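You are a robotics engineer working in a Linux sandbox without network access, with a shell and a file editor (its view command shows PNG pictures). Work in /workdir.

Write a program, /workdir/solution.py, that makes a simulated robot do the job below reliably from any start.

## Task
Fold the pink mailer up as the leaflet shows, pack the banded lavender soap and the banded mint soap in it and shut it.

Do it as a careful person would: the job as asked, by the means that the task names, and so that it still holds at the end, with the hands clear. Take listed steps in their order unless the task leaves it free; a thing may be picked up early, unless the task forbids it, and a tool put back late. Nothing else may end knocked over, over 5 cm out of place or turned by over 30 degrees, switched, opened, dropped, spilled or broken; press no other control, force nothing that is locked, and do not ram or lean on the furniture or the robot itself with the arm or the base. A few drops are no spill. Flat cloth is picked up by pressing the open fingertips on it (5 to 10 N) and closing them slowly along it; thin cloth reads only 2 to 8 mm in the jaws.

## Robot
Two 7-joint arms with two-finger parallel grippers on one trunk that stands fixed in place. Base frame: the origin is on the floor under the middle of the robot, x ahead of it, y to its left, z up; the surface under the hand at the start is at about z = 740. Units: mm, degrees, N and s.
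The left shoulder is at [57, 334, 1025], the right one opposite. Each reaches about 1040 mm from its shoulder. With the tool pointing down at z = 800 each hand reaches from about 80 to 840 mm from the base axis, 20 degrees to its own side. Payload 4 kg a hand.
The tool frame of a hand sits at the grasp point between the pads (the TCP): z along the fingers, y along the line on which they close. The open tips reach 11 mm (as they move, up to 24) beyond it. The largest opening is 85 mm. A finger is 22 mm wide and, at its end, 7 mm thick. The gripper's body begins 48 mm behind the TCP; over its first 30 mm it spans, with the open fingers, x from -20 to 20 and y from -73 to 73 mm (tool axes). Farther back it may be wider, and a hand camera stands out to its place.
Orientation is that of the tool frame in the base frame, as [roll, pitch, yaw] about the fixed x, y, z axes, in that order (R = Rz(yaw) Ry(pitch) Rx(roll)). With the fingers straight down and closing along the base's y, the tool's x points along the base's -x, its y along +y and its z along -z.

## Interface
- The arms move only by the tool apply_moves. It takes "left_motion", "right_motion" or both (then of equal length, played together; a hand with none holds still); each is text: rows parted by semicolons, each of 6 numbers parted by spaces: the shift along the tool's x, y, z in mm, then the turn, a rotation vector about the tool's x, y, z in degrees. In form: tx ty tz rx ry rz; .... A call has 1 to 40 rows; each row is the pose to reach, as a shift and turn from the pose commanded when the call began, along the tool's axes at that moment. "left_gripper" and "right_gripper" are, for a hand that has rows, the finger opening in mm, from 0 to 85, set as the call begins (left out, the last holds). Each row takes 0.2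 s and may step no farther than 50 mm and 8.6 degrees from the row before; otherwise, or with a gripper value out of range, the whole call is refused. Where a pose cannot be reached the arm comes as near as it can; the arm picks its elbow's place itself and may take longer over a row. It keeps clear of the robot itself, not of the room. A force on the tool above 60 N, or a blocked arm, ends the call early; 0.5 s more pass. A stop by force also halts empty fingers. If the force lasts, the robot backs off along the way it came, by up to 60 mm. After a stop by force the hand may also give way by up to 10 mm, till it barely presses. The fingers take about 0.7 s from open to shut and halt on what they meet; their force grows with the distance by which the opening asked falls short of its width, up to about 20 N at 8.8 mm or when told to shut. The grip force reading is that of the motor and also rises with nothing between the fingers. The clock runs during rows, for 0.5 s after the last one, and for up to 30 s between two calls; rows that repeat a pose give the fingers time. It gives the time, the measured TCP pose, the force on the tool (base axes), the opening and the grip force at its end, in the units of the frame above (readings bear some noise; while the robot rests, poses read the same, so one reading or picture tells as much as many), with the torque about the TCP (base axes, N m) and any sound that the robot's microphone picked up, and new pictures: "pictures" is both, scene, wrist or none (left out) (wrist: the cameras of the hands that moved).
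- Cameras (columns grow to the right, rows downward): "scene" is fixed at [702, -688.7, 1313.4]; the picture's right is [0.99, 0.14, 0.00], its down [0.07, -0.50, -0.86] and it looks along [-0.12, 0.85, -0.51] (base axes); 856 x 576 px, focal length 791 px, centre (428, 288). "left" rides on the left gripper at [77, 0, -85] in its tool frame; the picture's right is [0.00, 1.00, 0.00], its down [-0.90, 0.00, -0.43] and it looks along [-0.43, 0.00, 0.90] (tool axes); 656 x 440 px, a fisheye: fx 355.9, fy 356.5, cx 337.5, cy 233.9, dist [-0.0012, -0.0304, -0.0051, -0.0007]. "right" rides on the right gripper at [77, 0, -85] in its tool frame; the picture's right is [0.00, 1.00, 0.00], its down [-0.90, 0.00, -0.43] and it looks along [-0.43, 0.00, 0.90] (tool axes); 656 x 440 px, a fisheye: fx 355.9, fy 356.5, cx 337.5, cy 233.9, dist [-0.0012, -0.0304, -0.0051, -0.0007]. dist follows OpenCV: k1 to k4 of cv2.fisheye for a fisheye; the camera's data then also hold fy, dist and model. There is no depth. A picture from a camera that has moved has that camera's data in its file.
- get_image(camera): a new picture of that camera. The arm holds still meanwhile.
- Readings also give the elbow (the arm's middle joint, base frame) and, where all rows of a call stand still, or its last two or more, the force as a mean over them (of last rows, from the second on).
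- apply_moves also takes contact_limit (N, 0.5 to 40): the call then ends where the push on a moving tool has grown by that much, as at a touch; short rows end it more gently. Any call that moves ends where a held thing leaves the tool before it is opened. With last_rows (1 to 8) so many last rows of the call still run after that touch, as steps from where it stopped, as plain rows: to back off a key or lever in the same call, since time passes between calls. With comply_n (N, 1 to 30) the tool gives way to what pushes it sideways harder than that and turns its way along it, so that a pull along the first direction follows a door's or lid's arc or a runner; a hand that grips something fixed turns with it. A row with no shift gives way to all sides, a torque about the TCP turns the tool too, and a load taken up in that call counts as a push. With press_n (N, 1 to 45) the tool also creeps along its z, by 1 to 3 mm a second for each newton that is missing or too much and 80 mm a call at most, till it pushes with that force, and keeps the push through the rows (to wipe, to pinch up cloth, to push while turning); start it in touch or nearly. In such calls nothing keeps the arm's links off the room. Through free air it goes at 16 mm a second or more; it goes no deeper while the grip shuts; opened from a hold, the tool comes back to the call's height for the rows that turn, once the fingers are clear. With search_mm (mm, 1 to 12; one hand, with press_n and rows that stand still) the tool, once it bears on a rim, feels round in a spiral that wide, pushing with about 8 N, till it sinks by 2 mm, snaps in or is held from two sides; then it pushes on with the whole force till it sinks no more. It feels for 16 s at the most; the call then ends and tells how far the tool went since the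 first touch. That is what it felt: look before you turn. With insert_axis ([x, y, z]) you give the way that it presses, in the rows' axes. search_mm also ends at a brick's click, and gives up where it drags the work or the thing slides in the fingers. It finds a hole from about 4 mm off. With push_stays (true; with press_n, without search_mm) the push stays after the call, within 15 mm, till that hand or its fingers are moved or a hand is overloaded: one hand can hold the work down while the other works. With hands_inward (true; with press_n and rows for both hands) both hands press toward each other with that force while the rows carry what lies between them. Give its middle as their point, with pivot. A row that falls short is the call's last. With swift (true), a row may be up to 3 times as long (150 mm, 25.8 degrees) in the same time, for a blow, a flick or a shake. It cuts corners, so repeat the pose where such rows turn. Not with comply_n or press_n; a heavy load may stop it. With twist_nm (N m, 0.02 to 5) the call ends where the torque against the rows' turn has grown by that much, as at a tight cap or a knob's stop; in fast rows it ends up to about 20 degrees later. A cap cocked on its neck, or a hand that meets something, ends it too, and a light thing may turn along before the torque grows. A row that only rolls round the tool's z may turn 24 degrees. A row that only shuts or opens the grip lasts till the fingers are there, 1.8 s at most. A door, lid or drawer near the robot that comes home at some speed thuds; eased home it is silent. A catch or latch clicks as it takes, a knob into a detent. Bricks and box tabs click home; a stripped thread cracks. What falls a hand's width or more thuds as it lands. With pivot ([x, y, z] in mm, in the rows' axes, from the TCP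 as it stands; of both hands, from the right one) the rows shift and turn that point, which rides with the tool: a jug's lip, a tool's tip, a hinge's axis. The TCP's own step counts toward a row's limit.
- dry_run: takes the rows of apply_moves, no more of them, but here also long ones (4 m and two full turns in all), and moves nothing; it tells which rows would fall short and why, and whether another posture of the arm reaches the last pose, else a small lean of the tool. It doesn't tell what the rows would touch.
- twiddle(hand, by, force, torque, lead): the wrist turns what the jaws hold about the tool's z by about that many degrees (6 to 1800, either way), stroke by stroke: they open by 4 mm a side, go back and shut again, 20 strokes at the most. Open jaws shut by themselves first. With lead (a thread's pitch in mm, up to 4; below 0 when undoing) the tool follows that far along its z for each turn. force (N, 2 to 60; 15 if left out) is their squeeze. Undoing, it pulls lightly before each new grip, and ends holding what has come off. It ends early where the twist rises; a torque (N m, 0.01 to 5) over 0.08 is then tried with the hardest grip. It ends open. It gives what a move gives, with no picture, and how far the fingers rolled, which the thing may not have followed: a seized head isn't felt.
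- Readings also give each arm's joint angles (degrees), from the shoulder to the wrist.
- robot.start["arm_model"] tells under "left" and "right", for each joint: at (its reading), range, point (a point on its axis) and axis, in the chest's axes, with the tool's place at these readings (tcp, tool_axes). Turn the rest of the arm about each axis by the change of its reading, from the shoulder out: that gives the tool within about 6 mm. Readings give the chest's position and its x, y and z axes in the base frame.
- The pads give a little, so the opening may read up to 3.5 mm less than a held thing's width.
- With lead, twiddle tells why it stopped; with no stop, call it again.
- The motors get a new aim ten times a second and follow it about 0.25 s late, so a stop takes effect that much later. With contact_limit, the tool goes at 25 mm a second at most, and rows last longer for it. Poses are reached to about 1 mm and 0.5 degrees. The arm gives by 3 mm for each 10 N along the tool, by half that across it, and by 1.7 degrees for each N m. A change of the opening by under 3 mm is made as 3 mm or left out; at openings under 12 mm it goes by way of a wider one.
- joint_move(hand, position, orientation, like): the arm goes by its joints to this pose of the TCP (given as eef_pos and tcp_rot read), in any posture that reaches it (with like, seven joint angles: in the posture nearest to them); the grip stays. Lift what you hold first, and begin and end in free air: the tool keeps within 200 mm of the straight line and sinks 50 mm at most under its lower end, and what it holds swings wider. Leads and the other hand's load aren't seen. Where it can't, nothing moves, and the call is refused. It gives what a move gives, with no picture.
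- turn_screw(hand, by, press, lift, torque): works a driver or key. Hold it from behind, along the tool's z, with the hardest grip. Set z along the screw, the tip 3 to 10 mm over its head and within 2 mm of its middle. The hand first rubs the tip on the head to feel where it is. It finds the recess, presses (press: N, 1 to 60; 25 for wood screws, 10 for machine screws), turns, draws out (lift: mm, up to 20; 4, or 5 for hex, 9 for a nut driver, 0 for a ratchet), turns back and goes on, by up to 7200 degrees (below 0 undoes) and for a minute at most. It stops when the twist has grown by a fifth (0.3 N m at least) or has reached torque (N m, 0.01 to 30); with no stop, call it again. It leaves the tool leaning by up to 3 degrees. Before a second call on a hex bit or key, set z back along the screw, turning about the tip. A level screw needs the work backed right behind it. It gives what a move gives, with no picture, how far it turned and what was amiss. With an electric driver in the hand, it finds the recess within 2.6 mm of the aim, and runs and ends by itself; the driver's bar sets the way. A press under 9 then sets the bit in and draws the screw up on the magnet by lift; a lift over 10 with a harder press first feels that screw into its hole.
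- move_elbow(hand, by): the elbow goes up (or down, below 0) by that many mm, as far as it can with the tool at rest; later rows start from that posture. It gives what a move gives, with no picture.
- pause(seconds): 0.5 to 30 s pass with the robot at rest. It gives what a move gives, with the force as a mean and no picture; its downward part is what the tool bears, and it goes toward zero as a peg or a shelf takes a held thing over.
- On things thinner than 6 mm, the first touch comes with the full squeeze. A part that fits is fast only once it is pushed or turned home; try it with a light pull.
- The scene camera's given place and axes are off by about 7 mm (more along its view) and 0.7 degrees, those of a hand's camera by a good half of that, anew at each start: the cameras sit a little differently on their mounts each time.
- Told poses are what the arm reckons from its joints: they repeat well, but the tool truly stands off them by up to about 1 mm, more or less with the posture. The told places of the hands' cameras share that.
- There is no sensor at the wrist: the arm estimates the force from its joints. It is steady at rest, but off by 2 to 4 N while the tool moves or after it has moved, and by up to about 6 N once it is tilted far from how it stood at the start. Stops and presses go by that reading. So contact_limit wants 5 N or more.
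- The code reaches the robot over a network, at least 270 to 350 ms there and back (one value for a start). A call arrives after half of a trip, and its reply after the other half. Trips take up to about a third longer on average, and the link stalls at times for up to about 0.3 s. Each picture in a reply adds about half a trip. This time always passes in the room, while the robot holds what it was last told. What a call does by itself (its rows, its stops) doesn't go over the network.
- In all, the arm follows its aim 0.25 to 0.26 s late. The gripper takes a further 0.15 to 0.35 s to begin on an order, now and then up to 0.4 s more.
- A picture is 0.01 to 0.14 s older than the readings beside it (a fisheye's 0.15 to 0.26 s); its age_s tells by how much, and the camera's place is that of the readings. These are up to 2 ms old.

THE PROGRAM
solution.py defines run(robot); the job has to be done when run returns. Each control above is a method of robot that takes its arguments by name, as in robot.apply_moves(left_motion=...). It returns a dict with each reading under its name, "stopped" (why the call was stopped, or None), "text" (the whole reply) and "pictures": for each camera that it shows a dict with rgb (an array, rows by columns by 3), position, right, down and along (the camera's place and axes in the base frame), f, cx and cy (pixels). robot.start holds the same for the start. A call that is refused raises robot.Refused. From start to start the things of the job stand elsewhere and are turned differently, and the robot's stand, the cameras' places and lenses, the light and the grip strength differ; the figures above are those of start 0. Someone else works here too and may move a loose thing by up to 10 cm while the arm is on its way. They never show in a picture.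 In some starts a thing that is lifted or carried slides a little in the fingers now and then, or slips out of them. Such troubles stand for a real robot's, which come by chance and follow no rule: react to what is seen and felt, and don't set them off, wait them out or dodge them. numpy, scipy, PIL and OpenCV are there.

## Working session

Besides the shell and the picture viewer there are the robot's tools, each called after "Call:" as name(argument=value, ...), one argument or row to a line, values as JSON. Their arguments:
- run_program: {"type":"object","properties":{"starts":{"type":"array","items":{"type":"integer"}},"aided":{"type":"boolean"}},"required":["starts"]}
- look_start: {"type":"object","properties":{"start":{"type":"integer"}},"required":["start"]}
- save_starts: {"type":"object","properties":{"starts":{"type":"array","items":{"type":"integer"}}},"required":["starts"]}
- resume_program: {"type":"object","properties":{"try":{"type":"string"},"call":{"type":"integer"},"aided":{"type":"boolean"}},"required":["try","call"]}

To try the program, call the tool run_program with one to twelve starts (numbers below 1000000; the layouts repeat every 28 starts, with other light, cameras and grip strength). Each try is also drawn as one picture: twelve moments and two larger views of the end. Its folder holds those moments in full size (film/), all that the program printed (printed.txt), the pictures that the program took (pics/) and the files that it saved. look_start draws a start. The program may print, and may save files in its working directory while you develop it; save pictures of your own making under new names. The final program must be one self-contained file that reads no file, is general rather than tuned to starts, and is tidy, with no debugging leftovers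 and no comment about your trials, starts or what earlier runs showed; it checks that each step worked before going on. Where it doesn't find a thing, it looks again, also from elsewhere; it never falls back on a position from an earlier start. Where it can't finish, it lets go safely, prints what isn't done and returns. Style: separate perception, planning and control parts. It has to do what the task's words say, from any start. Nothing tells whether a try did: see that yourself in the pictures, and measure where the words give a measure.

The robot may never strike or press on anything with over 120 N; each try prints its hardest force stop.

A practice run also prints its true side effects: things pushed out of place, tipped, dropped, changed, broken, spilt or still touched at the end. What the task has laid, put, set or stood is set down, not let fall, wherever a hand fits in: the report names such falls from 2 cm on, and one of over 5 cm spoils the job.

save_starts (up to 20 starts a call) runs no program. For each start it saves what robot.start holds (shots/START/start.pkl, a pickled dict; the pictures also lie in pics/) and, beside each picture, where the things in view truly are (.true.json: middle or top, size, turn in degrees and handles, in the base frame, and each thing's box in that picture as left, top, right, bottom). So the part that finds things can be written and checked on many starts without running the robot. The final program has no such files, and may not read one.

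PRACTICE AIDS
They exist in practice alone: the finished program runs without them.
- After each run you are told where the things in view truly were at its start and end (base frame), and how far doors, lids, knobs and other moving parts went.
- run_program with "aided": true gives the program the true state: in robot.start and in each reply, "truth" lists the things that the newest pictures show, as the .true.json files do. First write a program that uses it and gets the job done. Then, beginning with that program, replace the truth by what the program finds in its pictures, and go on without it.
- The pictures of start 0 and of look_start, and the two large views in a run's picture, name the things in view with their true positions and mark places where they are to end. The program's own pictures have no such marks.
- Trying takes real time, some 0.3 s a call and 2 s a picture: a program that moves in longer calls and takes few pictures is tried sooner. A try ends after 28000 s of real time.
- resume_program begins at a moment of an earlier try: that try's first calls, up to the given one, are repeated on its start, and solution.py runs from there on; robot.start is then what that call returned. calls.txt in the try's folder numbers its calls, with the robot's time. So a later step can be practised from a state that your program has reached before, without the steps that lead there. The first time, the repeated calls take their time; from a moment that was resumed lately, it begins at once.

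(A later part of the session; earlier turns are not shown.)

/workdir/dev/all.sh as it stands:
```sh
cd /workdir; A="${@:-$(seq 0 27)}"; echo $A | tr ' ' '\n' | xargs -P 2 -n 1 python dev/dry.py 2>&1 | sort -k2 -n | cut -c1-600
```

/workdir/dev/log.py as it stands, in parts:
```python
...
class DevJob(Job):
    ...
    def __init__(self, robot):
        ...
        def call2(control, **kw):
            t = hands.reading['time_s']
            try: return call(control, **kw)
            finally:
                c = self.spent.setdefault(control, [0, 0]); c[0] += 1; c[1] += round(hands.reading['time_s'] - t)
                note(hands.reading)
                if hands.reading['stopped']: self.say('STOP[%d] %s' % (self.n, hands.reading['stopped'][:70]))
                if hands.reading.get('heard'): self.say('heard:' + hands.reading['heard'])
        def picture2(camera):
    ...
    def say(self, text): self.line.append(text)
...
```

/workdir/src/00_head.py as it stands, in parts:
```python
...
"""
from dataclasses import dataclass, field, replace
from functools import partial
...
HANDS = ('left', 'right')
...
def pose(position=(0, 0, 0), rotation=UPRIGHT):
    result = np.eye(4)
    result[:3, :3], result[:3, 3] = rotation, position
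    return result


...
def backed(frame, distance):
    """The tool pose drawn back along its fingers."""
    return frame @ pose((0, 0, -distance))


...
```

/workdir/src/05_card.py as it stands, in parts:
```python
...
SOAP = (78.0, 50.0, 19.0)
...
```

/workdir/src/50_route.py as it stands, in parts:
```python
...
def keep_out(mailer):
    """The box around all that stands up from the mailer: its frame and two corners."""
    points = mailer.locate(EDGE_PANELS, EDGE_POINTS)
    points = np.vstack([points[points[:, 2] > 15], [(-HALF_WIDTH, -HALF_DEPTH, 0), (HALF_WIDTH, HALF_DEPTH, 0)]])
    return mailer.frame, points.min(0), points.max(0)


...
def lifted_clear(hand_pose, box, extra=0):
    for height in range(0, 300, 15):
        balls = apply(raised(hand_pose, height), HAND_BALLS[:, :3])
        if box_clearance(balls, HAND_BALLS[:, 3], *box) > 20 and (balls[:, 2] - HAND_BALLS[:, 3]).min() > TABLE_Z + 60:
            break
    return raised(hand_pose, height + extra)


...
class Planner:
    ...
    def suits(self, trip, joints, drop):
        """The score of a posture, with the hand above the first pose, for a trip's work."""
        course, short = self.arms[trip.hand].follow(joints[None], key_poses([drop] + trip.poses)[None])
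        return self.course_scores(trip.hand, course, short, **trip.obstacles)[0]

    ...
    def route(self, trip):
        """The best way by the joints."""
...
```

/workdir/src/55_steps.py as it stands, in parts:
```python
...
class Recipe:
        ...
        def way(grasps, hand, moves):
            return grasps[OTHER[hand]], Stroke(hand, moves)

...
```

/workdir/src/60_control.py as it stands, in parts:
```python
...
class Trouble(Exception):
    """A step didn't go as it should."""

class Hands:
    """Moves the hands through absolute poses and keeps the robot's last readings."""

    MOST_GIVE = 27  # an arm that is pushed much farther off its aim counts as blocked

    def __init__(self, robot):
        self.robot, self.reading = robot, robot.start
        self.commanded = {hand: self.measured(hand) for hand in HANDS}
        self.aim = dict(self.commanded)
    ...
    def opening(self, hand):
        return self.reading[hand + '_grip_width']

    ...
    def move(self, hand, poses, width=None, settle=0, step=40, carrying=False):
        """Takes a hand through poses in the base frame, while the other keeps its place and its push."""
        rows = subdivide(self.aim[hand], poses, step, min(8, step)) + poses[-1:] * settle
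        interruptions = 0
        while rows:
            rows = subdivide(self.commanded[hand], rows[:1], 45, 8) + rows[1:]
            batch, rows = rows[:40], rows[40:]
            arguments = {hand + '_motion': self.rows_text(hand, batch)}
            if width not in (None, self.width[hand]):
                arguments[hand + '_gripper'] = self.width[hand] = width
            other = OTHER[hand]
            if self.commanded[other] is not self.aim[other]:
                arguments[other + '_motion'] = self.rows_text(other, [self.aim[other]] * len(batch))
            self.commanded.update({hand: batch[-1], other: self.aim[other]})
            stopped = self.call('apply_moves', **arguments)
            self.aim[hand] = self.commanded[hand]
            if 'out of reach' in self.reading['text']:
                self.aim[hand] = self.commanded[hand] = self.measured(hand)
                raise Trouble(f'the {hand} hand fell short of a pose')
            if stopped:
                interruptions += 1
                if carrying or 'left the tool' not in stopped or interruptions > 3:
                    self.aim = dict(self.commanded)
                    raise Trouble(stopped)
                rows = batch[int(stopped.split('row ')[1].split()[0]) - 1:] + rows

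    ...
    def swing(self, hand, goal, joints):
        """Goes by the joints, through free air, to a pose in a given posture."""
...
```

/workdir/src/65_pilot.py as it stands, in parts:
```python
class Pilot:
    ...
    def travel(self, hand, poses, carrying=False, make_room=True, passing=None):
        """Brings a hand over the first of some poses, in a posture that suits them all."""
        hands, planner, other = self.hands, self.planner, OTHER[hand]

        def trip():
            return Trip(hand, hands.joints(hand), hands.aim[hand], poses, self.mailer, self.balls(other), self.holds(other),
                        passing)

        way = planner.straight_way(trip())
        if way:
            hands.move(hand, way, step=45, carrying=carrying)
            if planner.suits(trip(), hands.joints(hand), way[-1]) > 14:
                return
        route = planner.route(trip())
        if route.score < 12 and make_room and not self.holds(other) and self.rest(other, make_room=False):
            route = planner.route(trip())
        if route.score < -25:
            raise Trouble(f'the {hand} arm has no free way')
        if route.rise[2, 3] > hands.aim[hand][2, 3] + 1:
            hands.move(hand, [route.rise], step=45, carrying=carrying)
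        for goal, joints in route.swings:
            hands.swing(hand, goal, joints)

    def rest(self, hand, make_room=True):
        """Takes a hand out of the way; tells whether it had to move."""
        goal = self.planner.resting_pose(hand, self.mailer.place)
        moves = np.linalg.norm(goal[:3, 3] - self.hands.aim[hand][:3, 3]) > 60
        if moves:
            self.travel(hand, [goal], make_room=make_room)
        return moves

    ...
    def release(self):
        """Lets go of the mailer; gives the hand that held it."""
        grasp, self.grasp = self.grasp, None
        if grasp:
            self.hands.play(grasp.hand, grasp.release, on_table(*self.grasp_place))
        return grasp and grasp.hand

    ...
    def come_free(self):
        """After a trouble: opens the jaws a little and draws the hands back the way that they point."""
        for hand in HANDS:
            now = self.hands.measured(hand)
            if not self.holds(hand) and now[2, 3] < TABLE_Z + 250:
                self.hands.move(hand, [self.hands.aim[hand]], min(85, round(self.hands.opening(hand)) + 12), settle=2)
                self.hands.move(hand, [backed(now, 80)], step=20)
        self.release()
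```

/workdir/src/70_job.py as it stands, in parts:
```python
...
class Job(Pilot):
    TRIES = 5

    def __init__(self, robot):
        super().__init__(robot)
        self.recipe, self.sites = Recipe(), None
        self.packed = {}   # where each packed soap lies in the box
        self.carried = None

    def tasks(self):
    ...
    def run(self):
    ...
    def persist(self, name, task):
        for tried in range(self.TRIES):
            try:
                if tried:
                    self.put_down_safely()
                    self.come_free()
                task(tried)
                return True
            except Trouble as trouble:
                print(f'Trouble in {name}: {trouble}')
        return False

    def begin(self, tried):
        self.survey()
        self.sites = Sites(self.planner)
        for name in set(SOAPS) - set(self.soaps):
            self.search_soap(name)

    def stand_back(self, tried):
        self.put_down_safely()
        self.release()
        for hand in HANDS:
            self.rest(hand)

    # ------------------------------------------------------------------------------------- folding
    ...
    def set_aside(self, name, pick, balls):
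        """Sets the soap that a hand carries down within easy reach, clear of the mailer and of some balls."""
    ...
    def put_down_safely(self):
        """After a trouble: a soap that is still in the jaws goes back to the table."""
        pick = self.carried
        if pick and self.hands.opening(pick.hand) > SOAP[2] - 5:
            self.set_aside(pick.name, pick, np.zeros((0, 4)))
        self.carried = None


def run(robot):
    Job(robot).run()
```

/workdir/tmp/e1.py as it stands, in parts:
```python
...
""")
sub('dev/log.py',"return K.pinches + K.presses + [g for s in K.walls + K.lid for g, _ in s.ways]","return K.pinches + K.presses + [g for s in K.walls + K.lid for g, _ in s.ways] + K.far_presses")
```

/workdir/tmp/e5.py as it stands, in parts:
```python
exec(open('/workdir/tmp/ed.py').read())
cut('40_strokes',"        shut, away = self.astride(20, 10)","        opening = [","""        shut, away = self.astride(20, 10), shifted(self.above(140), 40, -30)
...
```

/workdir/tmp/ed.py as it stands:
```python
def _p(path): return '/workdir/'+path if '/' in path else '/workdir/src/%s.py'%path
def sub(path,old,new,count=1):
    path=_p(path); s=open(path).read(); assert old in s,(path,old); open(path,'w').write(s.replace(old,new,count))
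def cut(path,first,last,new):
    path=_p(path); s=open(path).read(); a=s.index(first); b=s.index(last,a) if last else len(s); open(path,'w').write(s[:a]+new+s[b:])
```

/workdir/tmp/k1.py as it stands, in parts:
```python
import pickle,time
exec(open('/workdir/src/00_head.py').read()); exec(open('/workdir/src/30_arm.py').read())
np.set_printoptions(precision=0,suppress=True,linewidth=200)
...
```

Call:
run_program(
  starts=[383,385],
  aided=false,
)

```text
start 383: the program ran to its end; ended at 754 s after 268 calls; force stops 0; side effects: none; picture: runs/083_start383/film.png
truly, at the start (base frame, mm): pink mailer middle [455.0, -587.0, 741.0], turned -44.0 degrees; banded lavender soap middle [605.0, -272.0, 749.0], turned 54.0 degrees; pink mailer inside top [457.0, -584.0, 743.0], turned -44.0 degrees; banded mint soap middle [695.0, -720.0, 749.0], turned 105.0 degrees; pink mailer left back ear middle [436.0, -450.0, 741.0], turned to 0.0 degrees (shut 90.0, open 0.0); pink mailer left outer wall middle [368.0, -502.0, 741.0], turned to -0.0 degrees (shut 90.0, open 0.0); pink mailer back wall middle [515.0, -524.0, 741.0], turned to -0.0 degrees (shut 90.0, open 0.0); pink mailer left wall top middle [342.0, -477.0, 741.0], turned to 0.0 degrees (shut 90.0, open 0.0); pink mailer left front ear middle [317.0, -572.0, 741.0], turned to -0.0 degrees (shut 90.0, open 0.0); pink mailer left inner wall middle [317.0, -453.0, 741.0], turned to 0.0 degrees (shut 90.0, open 0.0); pink mailer front wall middle [395.0, -648.0, 741.0], turned to 0.0 degrees (shut 90.0, open 0.0); pink mailer left lid wing middle [501.0, -393.0, 741.0], turned to 0.0 degrees (shut 90.0, open 0.0); pink mailer lid middle [574.0, -463.0, 741.0], turned to -0.0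 degrees (shut 90.0, open 0.0); pink mailer right back ear middle [592.0, -601.0, 741.0], turned to 0.0 degrees (shut 90.0, open 0.0); pink mailer right outer wall middle [542.0, -671.0, 741.0], turned to -0.0 degrees (shut 90.0, open 0.0); pink mailer right front ear middle [474.0, -723.0, 741.0], turned to -0.0 degrees (shut 90.0, open 0.0)
truly, at the end (base frame, mm): pink mailer middle [523.0, -298.0, 741.0], turned -90.0 degrees; banded lavender soap middle [343.0, -803.0, 749.0], turned -59.0 degrees; pink mailer inside top [527.0, -298.0, 743.0], turned -90.0 degrees; banded mint soap middle [695.0, -720.0, 749.0], turned 105.0 degrees
truly, parts that move: pink mailer left back ear turns from 90 (shut) to 0 (open) degrees: 0 at the start, -68.9 to 150.2 on the way, 89.5 at the end; pink mailer left outer wall turns from 90 (shut) to 0 (open) degrees: -0 at the start, -0.1 to 90.4 on the way, 89.6 at the end; pink mailer back wall turns from 90 (shut) to 0 (open) degrees: -0 at the start, -0 to 159.5 on the way, 90.2 at the end; pink mailer left wall top turns from 90 (shut) to 0 (open) degrees: 0 at the start, -0.8 to 99 on the way, 80.7 at the end; pink mailer left front ear turns from 90 (shut) to 0 (open) degrees: -0 at the start, -20 to 142.4 on the way, 89.5 at the end; pink mailer left inner wall turns from 90 (shut) to 0 (open) degrees: 0 at the start, -0.5 to 109.1 on the way, 98.6 at the end; pink mailer front wall turns from 90 (shut) to 0 (open) degrees: 0 at the start, 0 to 143.9 on the way, 89.6 at the end; pink mailer left lid wing turns from 90 (shut) to 0 (open) degrees: 0 at the start, 0 to 0.7 on the way, 0.6 at the end
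[0 0s] finding the things: [ 455.5 -586.6  -44.4]  l [ 607. -276.  -37.] m [ 696. -723.   16.]
[18 48s] front wall: pick l r t0 s50 sc14 w50 STOP[30] stopped in row 18 (right hand): the force on the tool changed by as mu G32r H[-3  3  7]>[-2  2 14]/12x1 L39l  slidePr [ 455. -587.  -44.]>[ 431. -416.  -72.] L45r  G45r H[-3  2 14]>[-3  2 14]/7x0 L51l  slidePr [ 428. -434.  -66.]>[ 420. -300.  -90.] STOP[54] stopped in row 2 (right hand): the held thing left the tool; the comma L59r  G59r H[-2 -1 27]>[-2 -1 27]/10x0 L65l  S65l L74l FW=38 
[74 203s] front wall: G75r H[-2 -1 20]>[ 0  0 24]/10x1 L82l  S82l L91l FW=82 
[91 235s] back wall: G93l L103r  slidel [ 427. -318.  -86.]>[ 420. -300.  -90.] L108r  G110l H[-4  6 17]>[-2  2 28]/27x2 L118r  S118r L129r BW=24 
[129 341s] back wall: G131r H[-2  1 24]>[-2  1 29]/13x1 L139l  S139l L148l BW=98 
[148 414s] right back ear: STOP[149] stopped in row 3 (right hand): the held thing left the tool; the comma G151l L160r  S160r L170r RBE=85 
[170 481s] right front ear: S170r L179r RFE=82 
[179 507s] left back ear: G181l L191r  slidel [ 427. -302.  -87.]>[ 520. -300.  -90.] L196r  G200r L210l  S210l L221l LBE=82 
[221 635s] left front ear: S221l L231l LFE=82 
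[231 667s] back wall: S231l L240l BW=90 
[240 691s] left outer wall: S240l rtl-1(t2 a0) STOP[246] stopped in row 10 (left hand): the held thing left the tool; the comma heard:click, click L256l LOW=90 
Trouble in folding the left outer wall: the left hand fell short of a pose
Trouble in folding the left outer wall: the left hand fell short of a pose
Trouble in folding the left outer wall: the left hand fell short of a pose
Trouble in folding the left outer wall: the left hand fell short of a pose
Trouble in folding the left outer wall: the left hand fell short of a pose
[264 743s] taking the hands away:
Not done: folding the left outer wall, folding the right outer wall, packing the lavender soap, packing the mint soap, folding the tuck flap, folding the right wing, folding the left wing, folding the lid
calls 268 sim 754 real 941 {'apply_moves': [191, 590], 'joint_move': [16, 121], 'pause': [6, 42]}

start 385: the program ran to its end; ended at 1504 s after 524 calls; force stops 0; side effects: none; picture: runs/083_start385/film.png
truly, at the start (base frame, mm): pink mailer middle [558.0, 363.0, 741.0], turned 9.0 degrees; banded lavender soap middle [343.0, 551.0, 749.0], turned 10.0 degrees; pink mailer inside top [558.0, 367.0, 743.0], turned 9.0 degrees; banded mint soap middle [870.0, 585.0, 749.0], turned -133.0 degrees; pink mailer left lid wing middle [432.0, 517.0, 741.0], turned to 0.0 degrees (shut 90.0, open 0.0); pink mailer left back ear middle [438.0, 430.0, 741.0], turned to 0.0 degrees (shut 90.0, open 0.0); pink mailer lid middle [532.0, 532.0, 741.0], turned to -0.0 degrees (shut 90.0, open 0.0); pink mailer back wall middle [545.0, 448.0, 741.0], turned to -0.0 degrees (shut 90.0, open 0.0); pink mailer left outer wall middle [439.0,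 344.0, 741.0], turned to -0.0 degrees (shut 90.0, open 0.0); pink mailer left wall top middle [403.0, 339.0, 741.0], turned to 0.0 degrees (shut 90.0, open 0.0); pink mailer left inner wall middle [369.0, 333.0, 741.0], turned to 0.0 degrees (shut 90.0, open 0.0); pink mailer tuck flap middle [520.0, 612.0, 741.0], turned to -0.0 degrees (shut 90.0, open 0.0); pink mailer right lid wing middle [632.0, 548.0, 741.0], turned to 0.0 degrees (shut 90.0, open 0.0); pink mailer left front ear middle [464.0, 262.0, 741.0], turned to -0.0 degrees (shut 90.0, open 0.0); pink mailer right back ear middle [653.0, 463.0, 741.0], turned to 0.0 degrees (shut 90.0, open 0.0); pink mailer front wall middle [572.0, 277.0, 741.0], turned to 0.0 degrees (shut 90.0, open 0.0)
truly, at the end (base frame, mm): pink mailer middle [505.0, 331.0, 741.0], turned -82.0 degrees
truly, parts that move: pink mailer left lid wing turns from 90 (shut) to 0 (open) degrees: 0 at the start, -6.8 to 172 on the way, 101.4 at the end; pink mailer left back ear turns from 90 (shut) to 0 (open) degrees: 0 at the start, -70 to 149.6 on the way, 89.5 at the end; pink mailer lid turns from 90 (shut) to 0 (open) degrees: -0 at the start, -6.4 to 90.8 on the way, 90.8 at the end; pink mailer back wall turns from 90 (shut) to 0 (open) degrees: -0 at the start, -0 to 159.8 on the way, 91 at the end; pink mailer left outer wall turns from 90 (shut) to 0 (open) degrees: -0 at the start, -0.1 to 90.4 on the way, 89.6 at the end; pink mailer left wall top turns from 90 (shut) to 0 (open) degrees: 0 at the start, -0.9 to 99 on the way, 93.5 at the end; pink mailer left inner wall turns from 90 (shut) to 0 (open) degrees: 0 at the start, -0.1 to 109.7 on the way, 85.9 at the end; pink mailer tuck flap turns from 90 (shut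) to 0 (open) degrees: -0 at the start, -0 to 112.5 on the way, 88.8 at the end
500. 330. -90.] L185r  S185r L196r RBE=82 
[196 599s] right front ear: S196r L206r RFE=82 
[206 631s] left back ear: G209r L218l  S218l L229l LBE=82 
[229 710s] left front ear: S229l L239l LFE=82 
[239 745s] back wall: S239l rtl-1(j9 r11 sw26 x2) rtl3(sw20 x2) L249l BW=88 
[249 779s] left outer wall: S249l heard:click, click L268l LOW=88 
[268 845s] left outer wall: S268l L277l LOW=88 
[277 870s] right outer wall: G280l H[-3  1 20]>[-2  1 24]/11x1 L290r  S290r STOP[296] stopped in row 10 (right hand): the held thing left the tool; the comm L310r ROW=90 
[310 949s] right outer wall: STOP[311] stopped in row 2 (left hand): the held thing left the tool; the comman G313l H[-4  0 21]>[-2  0 23]/11x2 L322r  S322r heard:click, click L331r ROW=90 
[331 990s] packing the lavender soap: G333l L341r  slidel [507. 328. -89.]>[500. 330. -80.] L346r  STOP[358] stopped in row 1 (left hand): the held thing left the tool; the comman
Trouble in packing the lavender soap: stopped in row 1 (left hand): the held thing left the tool; the commanded pose is now the measured one
Trouble in packing the lavender soap: stopped in row 1 (left hand): the held thing left the tool; the commanded pose is now the measured one
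STOP[359] stopped in row 1 (left hand): the held thing left the tool; the comman [361 1066s] packing the lavender soap: L365l  pick l l t8 s50 sc14 w50 L387l 
[387 1118s] packing the mint soap: pick m l t50 s50 sc14 w50 STOP[406] stopped in row 18 (left hand): the force on the tool changed by as muc STOP[407] stopped in row 2 (left hand): the force on the tool changed by as much pick m l t8 s50 sc14 w50 STOP[424] stopped in row 18 (left hand): the force on the tool changed by as muc L431l 
[431 1228s] tuck flap: G431l H[-3 -2 21]>[-2 -1 23]/11x1 L440r  S440r L454r TF=55 
[454 1299s] right wing: STOP[455] stopped in row 2 (left hand): the held thing left the tool; the comman G457l H[-3 -1 22]>[-3 -1 22]/10x0 L464r  S464r L475r RW=103 
[475 1357s] left wing: STOP[476] stopped in row 2 (left hand): the held thing left the tool; the comman G479r H[-2 -3 12]>[-2 -3 22]/19x2 L490l  S490l L501l LW=92 
[501 1445s] lid: STOP[502] stopped in row 2 (right hand): the held thing left the tool; the comma L507l  S507l STOP[514] stopped in row 5 (left hand): the held thing left the tool; the comman L522l L=89 
[522 1491s] taking the hands away:
The mailer is folded, packed and shut.
calls 524 sim 1504 real 1996 {'apply_moves': [364, 1090], 'joint_move': [43, 339], 'pause': [10, 72]}
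```

```bash
cd /workdir; tail -14 runs/083_start383/printed.txt | cut -c1-400; sed -n 240,270p runs/083_start383/calls.txt; ls runs/083_start383; head -12 runs/083_start385/printed.txt | cut -c1-900
```

```text
[148 414s] right back ear: STOP[149] stopped in row 3 (right hand): the held thing left the tool; the comma G151l L160r  S160r L170r RBE=85 
[170 481s] right front ear: S170r L179r RFE=82 
[179 507s] left back ear: G181l L191r  slidel [ 427. -302.  -87.]>[ 520. -300.  -90.] L196r  G200r L210l  S210l L221l LBE=82 
[221 635s] left front ear: S221l L231l LFE=82 
[231 667s] back wall: S231l L240l BW=90 
[240 691s] left outer wall: S240l rtl-1(t2 a0) STOP[246] stopped in row 10 (left hand): the held thing left the tool; the comma heard:click, click L256l LOW=90 
Trouble in folding the left outer wall: the left hand fell short of a pose
Trouble in folding the left outer wall: the left hand fell short of a pose
Trouble in folding the left outer wall: the left hand fell short of a pose
Trouble in folding the left outer wall: the left hand fell short of a pose
Trouble in folding the left outer wall: the left hand fell short of a pose
[264 743s] taking the hands away:
Not done: folding the left outer wall, folding the right outer wall, packing the lavender soap, packing the mint soap, folding the tuck flap, folding the right wing, folding the left wing, folding the lid
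calls 268 sim 754 real 941 {'apply_moves': [191, 590], 'joint_move': [16, 121], 'pause': [6, 42]}
240 692.0 s get_image
241 697.5 s joint_move
242 699.1 s apply_moves
243 701.3 s apply_moves
244 702.9 s apply_moves
245 705.2 s apply_moves
246 708.3 s apply_moves
247 711.3 s apply_moves
248 712.9 s apply_moves
249 715.1 s apply_moves
250 718.1 s apply_moves
251 719.5 s apply_moves
252 721.1 s apply_moves
253 723.5 s apply_moves
254 725.7 s apply_moves
255 727.6 s apply_moves
256 731.6 s apply_moves
257 733.4 s apply_moves
258 734.4 s apply_moves
259 736.2 s apply_moves
260 737.2 s apply_moves
261 739.0 s apply_moves
262 740.0 s apply_moves
263 742.0 s apply_moves
264 743.1 s apply_moves
265 744.5 s apply_moves
266 746.0 s apply_moves
267 750.6 s apply_moves
268 753.8 s apply_moves
calls.txt
film
film.png
log.pkl
pics
printed.txt
solution.py
state_000.pkl
state_018.pkl
state_074.pkl
state_091.pkl
state_129.pkl
state_148.pkl
state_170.pkl
state_179.pkl
state_221.pkl
state_231.pkl
state_240.pkl
state_264.pkl
[0 0s] finding the things: [559.4 361.7   8.9]  l [ 340.  550. -258.] m [868. 584. -40.]
[19 60s] front wall: pick l l t0 s50 sc14 w50 STOP[31] stopped in row 18 (left hand): the force on the tool changed by as muc G33l H[-2  0 16]>[-2  0 16]/7x0 L39r  slidePl [560. 362.   9.]>[453. 331. -50.] STOP[42] stopped in row 2 (left hand): the held thing left the tool; the comman L47l  G47l H[-2  0 18]>[-2  0 18]/6x0 L53r  slidePl [492. 347. -25.]>[406. 331. -84.] STOP[57] stopped in row 2 (left hand): the held thing left the tool; the comman L62l  G62l H[-3  2 24]>[-2  0 30]/13x1 L69r  S69r L78r FW=39 
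[78 225s] front wall: G79l H[-2  0 18]>[-2  0 18]/7x0 L85r  slidePl [457. 337. -56.]>[400. 330. -90.] STOP[88] stopped in row 2 (left hand): the held thing left the tool; the comman L93l  G93l H[-2  0 20]>[-1  0 24]/10x1 L100r  S100r L109r FW=78 
[109 314s] back wall: G112r L123l  slider [419. 330. -82.]>[ 360.  330. -100.] L128l  G130r H[-2 -7 18]>[-2 -2 31]/27x3 L139l  S139l L149l BW=24 
[149 437s] back wall: G152l H[-2 -4 28]>[-2 -2 30]/12x1 L160r  S160r L169r BW=98 
[169 516s] right back ear: STOP[170] stopped in row 3 (left hand): the held thing left the tool; the comman G171l L180r  slidel [ 365.  328. -104.]>[500. 330. -90.] L185r  S185r L196r RBE=82 
[196 599s] right front ear: S196r L206r RFE=82 
[206 631s] left back ear: G209r L218l  S218l L229l LBE=82 
[229 710s] left front ear: S229l L239l LFE=82 
[239 745s] back wall: S239l rtl-1(j9 r11 sw26 x2) rtl3(sw20 x2) L249l BW=88 
[249 779s] left outer wall: S249l heard:click, click L268l LOW=88 
[268 845s] left outer wall: S268l L277l LOW=88 
```

View /workdir/runs/083_start383/film.png

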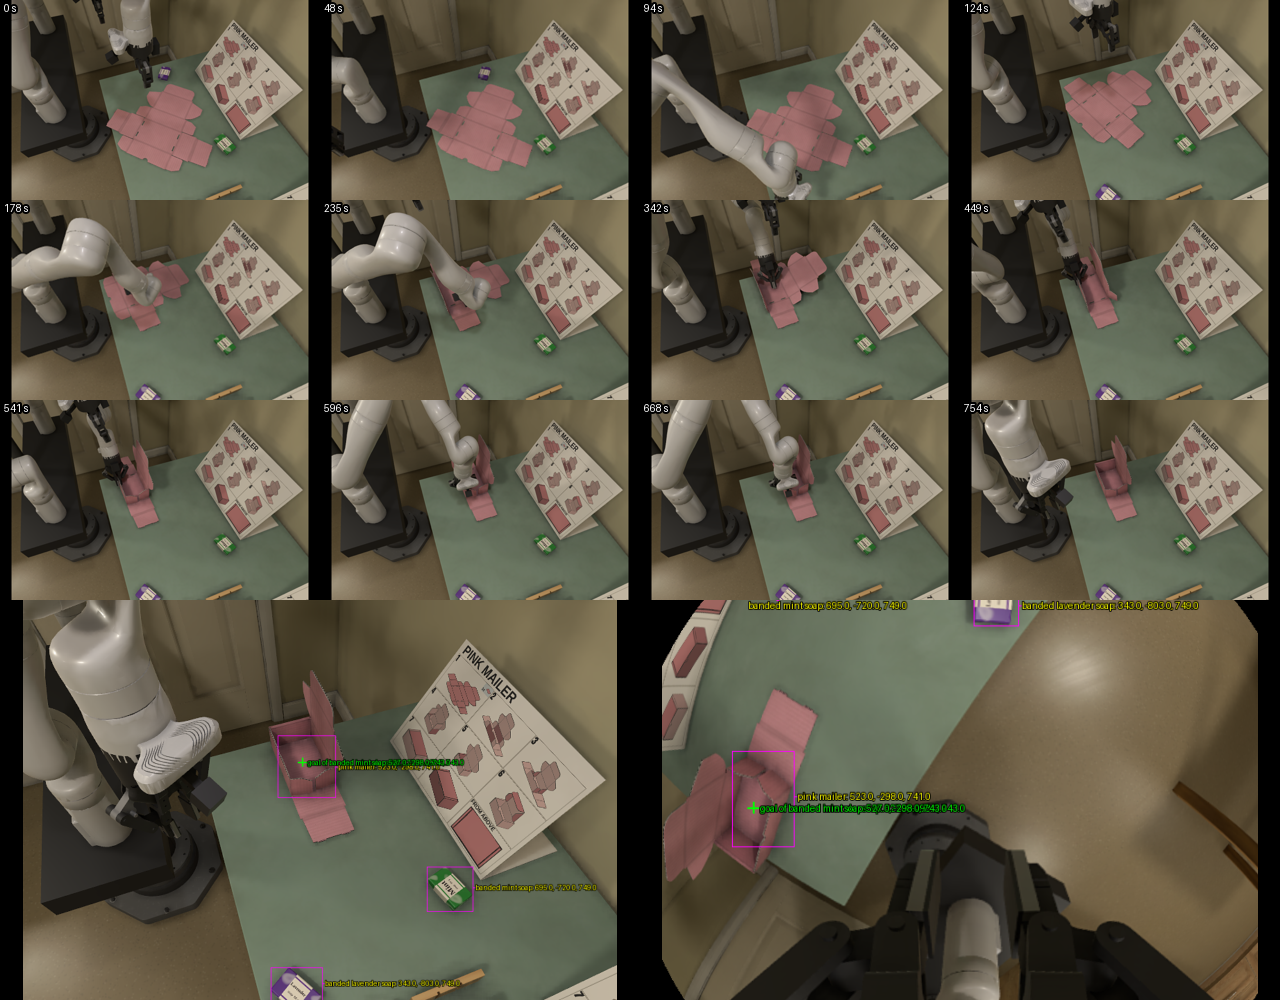

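View /workdir/runs/083_start385/film.png

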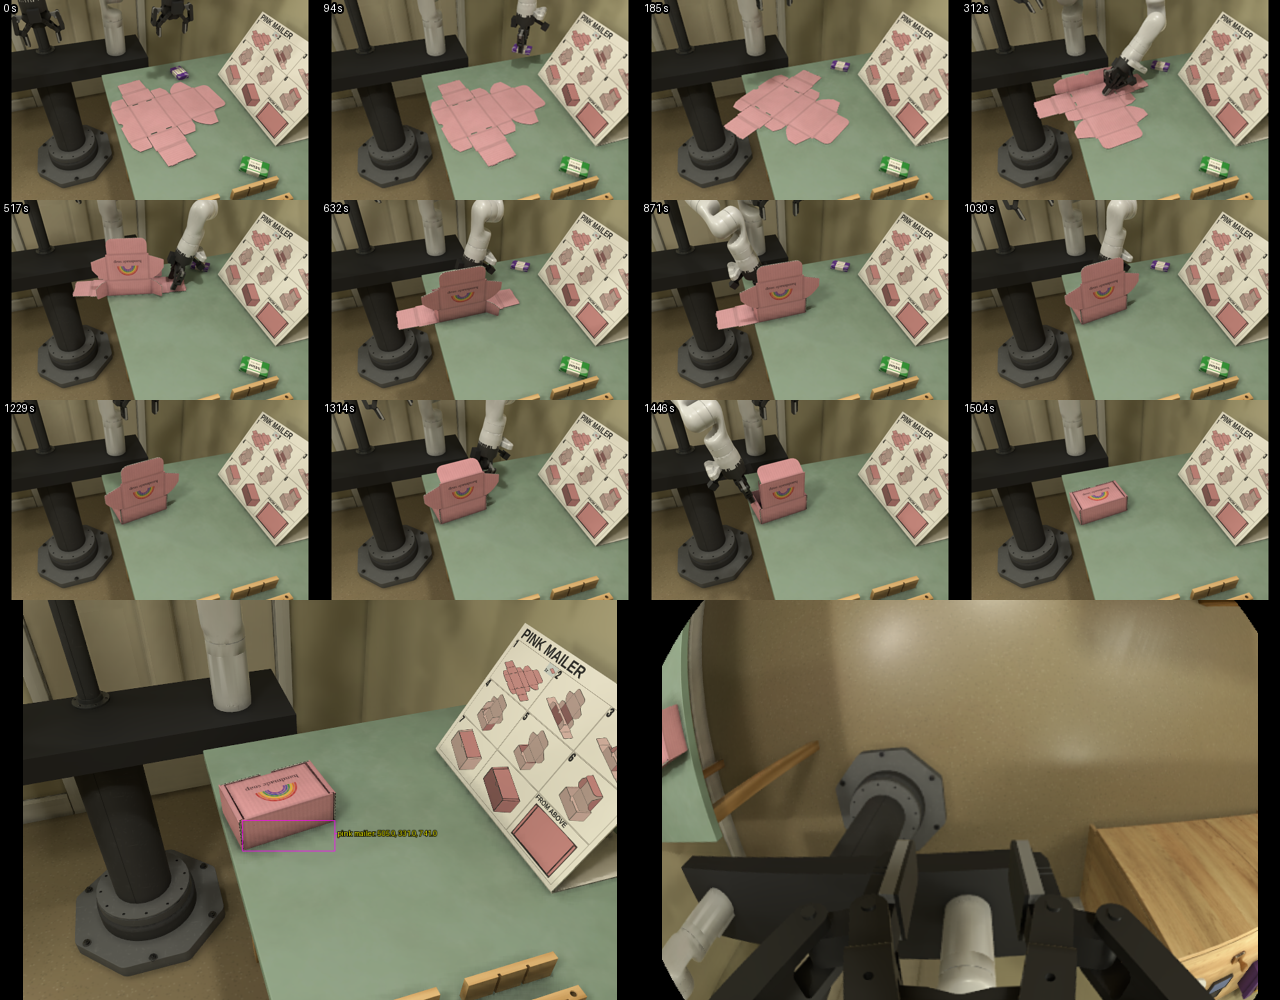

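```bash
cd /workdir && python - <<'E'
exec(open('tmp/ed.py').read())
sub('src/00_head.py', "from dataclasses import", "from contextlib import suppress\nfrom dataclasses import")
sub('src/60_control.py', '''class Hands:''', '''class FellShort(Trouble):
    """An arm couldn't reach a pose."""


class Hands:''')
sub('src/60_control.py', "raise Trouble(f'the {hand} hand fell short of a pose')", "raise FellShort(f'the {hand} hand fell short of a pose')")
sub('src/65_pilot.py', '''        if way:
            hands.move(hand, way, step=45, carrying=carrying)
            if planner.suits(trip(), hands.joints(hand), way[-1]) > 14:
                return
''', '''        if way:
            with suppress(FellShort):
                hands.move(hand, way, step=45, carrying=carrying)
                if planner.suits(trip(), hands.joints(hand), way[-1]) > 14:
                    return
''')
sub('src/65_pilot.py', '''            hands.move(hand, [route.rise], step=45, carrying=carrying)
        for goal, joints in route.swings:
            hands.swing(hand, goal, joints)
''', '''            self.rise(hand, route.rise, carrying)
        for goal, joints in route.swings:
            hands.swing(hand, goal, joints)

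    def rise(self, hand, goal, carrying=False):
        """Takes a hand up to a pose; it may fall short of that once it is about clear of the mailer."""
        try:
            self.hands.move(hand, [goal], step=45, carrying=carrying)
        except FellShort:
            now = self.hands.aim[hand]
            if lifted_clear(now, keep_out(self.mailer))[2, 3] > now[2, 3] + 30:
                raise
''')
sub('src/65_pilot.py', '''                self.hands.move(hand, [self.hands.aim[hand]], min(85, round(self.hands.opening(hand)) + 12), settle=2)
                self.hands.move(hand, [backed(now, 80)], step=20)
        self.release()''', '''                with suppress(FellShort):
                    self.hands.move(hand, [self.hands.aim[hand]], min(85, round(self.hands.opening(hand)) + 12), settle=2)
                    self.hands.move(hand, [backed(now, 80)], step=20)
        self.release()''')
sub('src/70_job.py', "    TRIES = 5", "    TRIES = 6")
sub('src/70_job.py', '''                if tried:
                    self.put_down_safely()
                    self.come_free()
''', '''                if tried:
                    self.put_down_safely()
                    self.come_free()
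                if tried > 1:
                    self.stand_back()
''')
sub('src/70_job.py', '''    def stand_back(self, tried):
        self.put_down_safely()
        self.release()
        for hand in HANDS:
            self.rest(hand)
''', '''    def stand_back(self, tried=0):
        self.put_down_safely()
        self.release()
        for hand in HANDS:
            self.rest(hand)
''')
cut('src/70_job.py', "        pick = self.carried\n        if pick and", "\n\ndef run(robot)", '''        def retry():
            if self.carried and self.hands.opening(self.carried.hand) > SOAP[2] - 5:
                self.set_aside(self.carried.name, self.carried, np.zeros((0, 4)))
            self.carried = None

        with suppress(Trouble):
            retry()
        retry()
''')
sub('src/70_job.py', "def retry():", "def set_down():")
sub('src/70_job.py', "            retry()\n        retry()", "            set_down()\n        set_down()")
sub('dev/log.py', "                if hands.reading.get('heard')", "                if 'out of reach' in hands.reading['text']: self.say('SHORT[%d] <<%s>> %s' % (self.n, ' '.join(l for l in hands.reading['text'].split('\\n') if 'out of reach' in l)[:400], [hands.joints(h) for h in HANDS]))\n                if hands.reading.get('heard')")
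E
tail -22 src/70_job.py; grep -rh "out of reach" runs/*/printed.txt | cut -c1-400 | sort | uniq -c | sort -rn | head
```

```text
        hands.move(hand, [hands.aim[hand]], opening, settle=3)
        hands.move(hand, [backed(hands.aim[hand], 100)], step=25)

    def check_grip(self):
        if self.hands.opening(self.carried.hand) < SOAP[2] - 5:
            self.carried = None
            raise Trouble('the soap slipped out')

    def put_down_safely(self):
        """After a trouble: a soap that is still in the jaws goes back to the table."""
        def set_down():
            if self.carried and self.hands.opening(self.carried.hand) > SOAP[2] - 5:
                self.set_aside(self.carried.name, self.carried, np.zeros((0, 4)))
            self.carried = None

        with suppress(Trouble):
            set_down()
        set_down()


def run(robot):
    Job(robot).run()
      1 ['left_joint angles: [43.1, 70.7, 61.9, 135.0, -100.1, 102.2, 175.0]', 'right_joint angles: [55.0, 36.9, -3.2, 113.9, -3.7, 26.2, 132.4]', 'right hand out of reach, approached as far as the arm can: row 4 (row 4: the arm would meet the other arm; short by 10.0 mm and 5.0 degrees)']
      1 ['left_joint angles: [25.0, 26.3, -1.8, 98.6, 0.7, 55.1, -18.6]', 'right_joint angles: [62.9, 20.4, 17.7, 145.0, 68.9, -4.2, 52.8]', 'right hand out of reach, approached as far as the arm can: row 4 (row 4: joint 4 at its end (1 is at the shoulder); short by 8.0 mm and 9.0 degrees)']
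      1 ['left_joint angles: [-29.6, 34.7, -39.2, 129.5, -53.3, 25.6, 138.3]', 'right_joint angles: [99.7, 85.9, 123.6, 116.4, -69.2, 117.5, -152.8]', "right hand out of reach, approached as far as the arm can: row 13 (row 13: the arm would meet the robot's body; short by 22.0 mm and 0.0 degrees)"]
      1   TEXT ['right hand out of reach, approached as far as the arm can: row 8 (row 8: the arm would meet the other arm; short by 8.0 mm and 7.0 degrees)']
      1   TEXT ['right hand out of reach, approached as far as the arm can: row 7 (row 7: the arm would meet the other arm; short by 6.0 mm and 5.0 degrees)']
      1   TEXT ['right hand out of reach, approached as far as the arm can: row 6 (row 6: the arm would meet the other arm; short by 8.0 mm and 8.0 degrees)']
      1   TEXT ['right hand out of reach, approached as far as the arm can: row 6 (row 6: joint 4 at its end (1 is at the shoulder); short by 13.0 mm and 8.0 degrees)']
      1   TEXT ['right hand out of reach, approached as far as the arm can: row 6 (row 6: joint 4 at its end (1 is at the shoulder); short by 12.0 mm and 7.0 degrees)']
      1   TEXT ['right hand out of reach, approached as far as the arm can: row 5 (row 5: joint 4 at its end (1 is at the shoulder); short by 7.0 mm and 4.0 degrees)']
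      1   TEXT ['right hand out of reach, approached as far as the arm can: row 2 (row 2: joint 4 at its end (1 is at the shoulder); short by 6.0 mm and 7.0 degrees)']
```

```bash
cd /workdir && python - <<'E'
exec(open('tmp/ed.py').read())
sub('src/70_job.py', '''                if tried:
                    self.put_down_safely()
                    self.come_free()
                if tried > 1:
                    self.stand_back()
                task(tried)''', '''                if tried:
                    self.recover(afresh=tried > 1)
                task(tried)''')
sub('src/70_job.py', '''    def begin(self, tried):''', '''    def recover(self, afresh):
        """Frees the hands after a trouble; to begin afresh, they are also taken well away."""
        self.put_down_safely()
        self.come_free()
        if afresh:
            with suppress(Trouble):
                self.stand_back()

    def begin(self, tried):''')
E
time bash dev/all.sh 25 0 && ./mk && python -c "import ast;ast.parse(open('solution.py').read())" && cp -r src keep/src_084
```

```text
== 0 [562.  -2. -56.] sim 968 cpu 22 jm [35, 245]: l [562 -3 -53]>[520 -30 -100] l [515 -30 -106]>[520 -30 -90] pickm l t35 pickm l t8 ok
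== 25 [518. -47. -66.] sim 912 cpu 8 jm [24, 200]: l [522 -47 -59]>[540 -0 -80] pickm r t29 ok
real	0m25.924s
user	0m34.297s
sys	0m1.542s
```

Call:
run_program(
  starts=[411,387],
  aided=false,
)

```text
start 411: the program ran to its end; ended at 1361 s after 476 calls; force stops 0; side effects: none; picture: runs/084_start411/film.png
truly, at the start (base frame, mm): pink mailer middle [455.0, -587.0, 741.0], turned -44.0 degrees; banded lavender soap middle [605.0, -272.0, 749.0], turned 54.0 degrees; pink mailer inside top [457.0, -584.0, 743.0], turned -44.0 degrees; banded mint soap middle [695.0, -720.0, 749.0], turned 105.0 degrees; pink mailer back wall middle [515.0, -524.0, 741.0], turned to -0.0 degrees (shut 90.0, open 0.0); pink mailer front wall middle [395.0, -648.0, 741.0], turned to 0.0 degrees (shut 90.0, open 0.0); pink mailer right outer wall middle [542.0, -671.0, 741.0], turned to -0.0 degrees (shut 90.0, open 0.0); pink mailer right back ear middle [592.0, -601.0, 741.0], turned to 0.0 degrees (shut 90.0, open 0.0); pink mailer right front ear middle [474.0, -723.0, 741.0], turned to -0.0 degrees (shut 90.0, open 0.0); pink mailer left outer wall middle [368.0, -502.0, 741.0], turned to -0.0 degrees (shut 90.0, open 0.0); pink mailer left back ear middle [436.0, -450.0, 741.0], turned to 0.0 degrees (shut 90.0, open 0.0); pink mailer right wall top middle [567.0, -696.0, 741.0], turned to 0.0 degrees (shut 90.0, open 0.0); pink mailer left front ear middle [317.0, -572.0, 741.0], turned to -0.0 degrees (shut 90.0, open 0.0); pink mailer left wall top middle [342.0, -477.0, 741.0], turned to 0.0 degrees (shut 90.0, open 0.0); pink mailer lid middle [574.0, -463.0, 741.0], turned to -0.0 degrees (shut 90.0, open 0.0); pink mailer right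 inner wall middle [593.0, -720.0, 741.0], turned to 0.0 degrees (shut 90.0, open 0.0)
truly, at the end (base frame, mm): pink mailer middle [532.0, -297.0, 741.0], turned -98.0 degrees; banded lavender soap middle [535.0, -260.0, 752.0], turned 171.0 degrees; pink mailer inside top [536.0, -298.0, 743.0], turned -98.0 degrees; banded mint soap middle [534.0, -334.0, 752.0], turned 171.0 degrees
truly, parts that move: pink mailer back wall turns from 90 (shut) to 0 (open) degrees: -0 at the start, -0 to 160.2 on the way, 91.1 at the end; pink mailer front wall turns from 90 (shut) to 0 (open) degrees: 0 at the start, 0 to 144.3 on the way, 89.2 at the end; pink mailer right outer wall turns from 90 (shut) to 0 (open) degrees: -0 at the start, -0 to 90.4 on the way, 89.6 at the end; pink mailer right back ear turns from 90 (shut) to 0 (open) degrees: 0 at the start, -71.1 to 147.8 on the way, 89.5 at the end; pink mailer right front ear turns from 90 (shut) to 0 (open) degrees: -0 at the start, -21.1 to 140.7 on the way, 89.5 at the end; pink mailer left outer wall turns from 90 (shut) to 0 (open) degrees: -0 at the start, -0.1 to 90.4 on the way, 89.6 at the end; pink mailer left back ear turns from 90 (shut) to 0 (open) degrees: 0 at the start, -71.1 to 146.1 on the way, 89.5 at the end; pink mailer right wall top turns from 90 (shut) to 0 (open) degrees: 0 at the start, -0.9 to 99.4 on the way, 91 at the end
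dePr [ 427. -450.  -65.]>[ 420. -300.  -90.] STOP[55] stopped in row 2 (right hand): the held thing left the tool; the comma L60r  G60r H[-1 -2 27]>[-1 -2 27]/10x0 L66l  S66l L75l FW=39 
[75 199s] front wall: G76r H[-2  0 20]>[-1  0 24]/10x1 L83l  S83l L92l FW=83 
[92 230s] back wall: G94l L104r  slidel [ 428. -322.  -87.]>[ 380. -300.  -80.] L109r  G111l H[-3  6 19]>[-2  3 31]/27x3 L120r  S120r L131r BW=25 
[131 344s] back wall: G135r H[-3  5 25]>[-2  2 28]/13x1 L143l  S143l L153l BW=98 
[153 427s] right back ear: STOP[154] stopped in row 3 (right hand): the held thing left the tool; the comma G157l L165r  S165r L176r RBE=84 
[176 493s] right front ear: S176r L185r RFE=81 
[185 518s] left back ear: G187l L198r  slidel [ 384. -303.  -78.]>[ 520. -300.  -90.] L203r  G208r L217l  S217l L228l LBE=82 
[228 666s] left front ear: S228l L238l LFE=82 
[238 698s] back wall: S238l L247l BW=89 
[247 723s] left outer wall: S247l heard:click, click L266l LOW=91 
[266 769s] left outer wall: S266l L275l LOW=90 
[275 792s] right outer wall: G278l H[0 3 8]>[-2  3 26]/25x2 L289r  S289r STOP[295] stopped in row 9 (right hand): the held thing left the tool; the comma heard:click, click L309r ROW=88 
[309 876s] right outer wall: S309r L318r ROW=88 
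[318 901s] packing the lavender soap: STOP[319] stopped in row 2 (left hand): the held thing left the tool; the comman G321l L331r  slidel [ 528. -304.  -91.]>[ 520. -300. -100.] L336r  pick l r t8 s50 sc14 w50 L358r 
[358 1008s] packing the mint soap: pick m r t29 s50 sc14 w50 STOP[371] stopped in row 18 (right hand): the force on the tool changed by as mu L377r 
[377 1051s] tuck flap: G377r H[-2  1 18]>[-2  1 23]/11x1 L387l  S387l STOP[395] stopped in row 9 (left hand): the held thing left the tool; the comman L402l TF=56 
[402 1127s] right wing: STOP[403] stopped in row 2 (right hand): the held thing left the tool; the comma G406l H[-2  5  8]>[-3  2 27]/24x2 L417r  S417r L428r RW=101 
[428 1211s] left wing: STOP[429] stopped in row 2 (left hand): the held thing left the tool; the comman G432r H[-1 -2 13]>[-3 -1 25]/15x1 L442l  S442l rtl0(sw22) L452l LW=98 
[452 1289s] lid: STOP[453] stopped in row 2 (right hand): the held thing left the tool; the comma L460r  S460r STOP[466] stopped in row 5 (right hand): the held thing left the tool; the comma L474r L=91 
[474 1345s] taking the hands away:
The mailer is folded, packed and shut.
calls 476 sim 1360 real 1835 {'apply_moves': [341, 1035], 'joint_move': [32, 247], 'pause': [10, 72]}

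start 387: the program ran to its end; ended at 1439 s after 518 calls; force stops 0; side effects: none; picture: runs/084_start387/film.png
truly, at the start (base frame, mm): pink mailer middle [356.0, -12.0, 741.0], turned -66.0 degrees; banded lavender soap middle [515.0, 246.0, 749.0], turned 57.0 degrees; pink mailer inside top [360.0, -11.0, 743.0], turned -66.0 degrees; banded mint soap middle [585.0, -204.0, 749.0], turned 36.0 degrees; pink mailer right wall top middle [421.0, -155.0, 741.0], turned to 0.0 degrees (shut 90.0, open 0.0); pink mailer right inner wall middle [435.0, -187.0, 741.0], turned to 0.0 degrees (shut 90.0, open 0.0); pink mailer right outer wall middle [406.0, -122.0, 741.0], turned to -0.0 degrees (shut 90.0, open 0.0); pink mailer left lid wing middle [471.0, 150.0, 741.0], turned to 0.0 degrees (shut 90.0, open 0.0); pink mailer right back ear middle [479.0, -76.0, 741.0], turned to 0.0 degrees (shut 90.0, open 0.0); pink mailer left back ear middle [389.0, 122.0, 741.0], turned to 0.0 degrees (shut 90.0, open 0.0); pink mailer right front ear middle [324.0, -146.0, 741.0], turned to -0.0 degrees (shut 90.0, open 0.0); pink mailer left wall top middle [292.0, 131.0, 741.0], turned to 0.0 degrees (shut 90.0, open 0.0); pink mailer left outer wall middle [307.0, 98.0, 741.0], turned to -0.0 degrees (shut 90.0, open 0.0); pink mailer left inner wall middle [277.0, 163.0, 741.0], turned to 0.0 degrees (shut 90.0, open 0.0); pink mailer lid middle [513.0, 58.0, 741.0], turned to -0.0 degrees (shut 90.0, open 0.0); pink mailer right lid wing middle [554.0, -34.0, 741.0], turned to 0.0 degrees (shut 90.0, open 0.0)
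truly, at the end (base frame, mm): banded mint soap middle [515.0, 215.0, 752.0], turned 171.0 degrees; long mould wall middle [435.0, -443.0, 761.0], turned -180.0 degrees; short mould wall middle [490.0, -387.0, 761.0], turned -180.0 degrees; long mould wall middle [435.0, -495.0, 761.0], turned -180.0 degrees; short mould wall middle [315.0, -387.0, 761.0], turned -180.0 degrees
truly, parts that move: pink mailer right wall top turns from 90 (shut) to 0 (open) degrees: 0 at the start, -0.9 to 99.2 on the way, 90.8 at the end; pink mailer right inner wall turns from 90 (shut) to 0 (open) degrees: 0 at the start, -0.1 to 109.4 on the way, 88.6 at the end; pink mailer right outer wall turns from 90 (shut) to 0 (open) degrees: -0 at the start, -0.1 to 90.4 on the way, 89.6 at the end; pink mailer left lid wing turns from 90 (shut) to 0 (open) degrees: 0 at the start, -7.3 to 172 on the way, 101.4 at the end; pink mailer right back ear turns from 90 (shut) to 0 (open) degrees: 0 at the start, -77.2 to 145.4 on the way, 89.5 at the end; pink mailer left back ear turns from 90 (shut) to 0 (open) degrees: 0 at the start, -77.2 to 145.6 on the way, 89.5 at the end; pink mailer right front ear turns from 90 (shut) to 0 (open) degrees: -0 at the start, -21.3 to 139.2 on the way, 89.5 at the end; pink mailer left wall top turns from 90 (shut) to 0 (open) degrees: 0 at the start, -0.1 to 99.1 on the way, 93.4 at the end
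 STOP[87] stopped in row 2 (left hand): the held thing left the tool; the comman L91l  G91l H[-2  3 29]>[-2  3 29]/10x0 L97r  S97r L106r FW=39 
[106 259s] front wall: G107l H[-1  4 22]>[ 1  2 24]/9x1 L116r  S116r L125r FW=84 
[125 305s] back wall: G128r L138l  slider [394. 207. -68.]>[340. 150. -90.] L143l  G145r H[-3 -6 22]>[-2 -2 33]/21x3 L154l  S154l L164l BW=23 
[164 404s] back wall: G165r H[-2 -2 27]>[-2 -2 27]/11x0 L173l  S173l L182l BW=100 
[182 473s] right back ear: STOP[183] stopped in row 3 (right hand): the held thing left the tool; the comma G184r L194l  slider [341. 151. -93.]>[ 500.  180. -100.] L199l  G204l L213r  S213r L224r RBE=84 
[224 613s] right front ear: S224r L234r RFE=82 
[234 646s] left back ear: G237r L246l  S246l L257l LBE=82 
[257 724s] left front ear: S257l L267l LFE=82 
[267 756s] back wall: S267l L277l BW=90 
[277 787s] left outer wall: S277l heard:click, click L297l LOW=88 
[297 838s] left outer wall: S297l L306l LOW=88 
[306 863s] right outer wall: G310l H[-4  1 19]>[-3  0 23]/12x1 L320r  S320r STOP[327] stopped in row 10 (right hand): the held thing left the tool; the comm L341r ROW=84 
[341 955s] right outer wall: S341r heard:click, click L350r ROW=84 
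[350 979s] packing the lavender soap: STOP[351] stopped in row 2 (left hand): the held thing left the tool; the comman pick l l t8 s50 sc14 w50 L375l 
[375 1032s] packing the mint soap: pick m r t8 s50 sc14 w50 STOP[385] stopped in row 1 (right hand): the held thing left the tool; the comma
Trouble in packing the mint soap: the soap slipped out
[392 1070s] packing the mint soap: L396l  pick m r t8 s50 sc14 w50 L421r 
[421 1138s] tuck flap: G421r H[-4 -4 13]>[-2 -2 22]/15x2 L431l  S431l L446l TF=58 
[446 1219s] right wing: STOP[447] stopped in row 2 (right hand): the held thing left the tool; the comma G450l H[-3 -1 19]>[-2  0 23]/12x1 L459r  S459r L469r RW=99 
[469 1294s] left wing: STOP[470] stopped in row 2 (left hand): the held thing left the tool; the comman G473r H[-2 -1 12]>[-2 -2 24]/16x2 L484l  S484l L495l LW=98 
[495 1379s] lid: STOP[496] stopped in row 2 (right hand): the held thing left the tool; the comma L501l  S501l STOP[507] stopped in row 3 (left hand): the held thing left the tool; the comman STOP[511] stopped in row 4 (left hand): the held thing left the tool; the comman L516l L=92 
[516 1426s] taking the hands away:
The mailer is folded, packed and shut.
calls 518 sim 1439 real 1947 {'apply_moves': [361, 1078], 'joint_move': [46, 287], 'pause': [10, 72]}
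```

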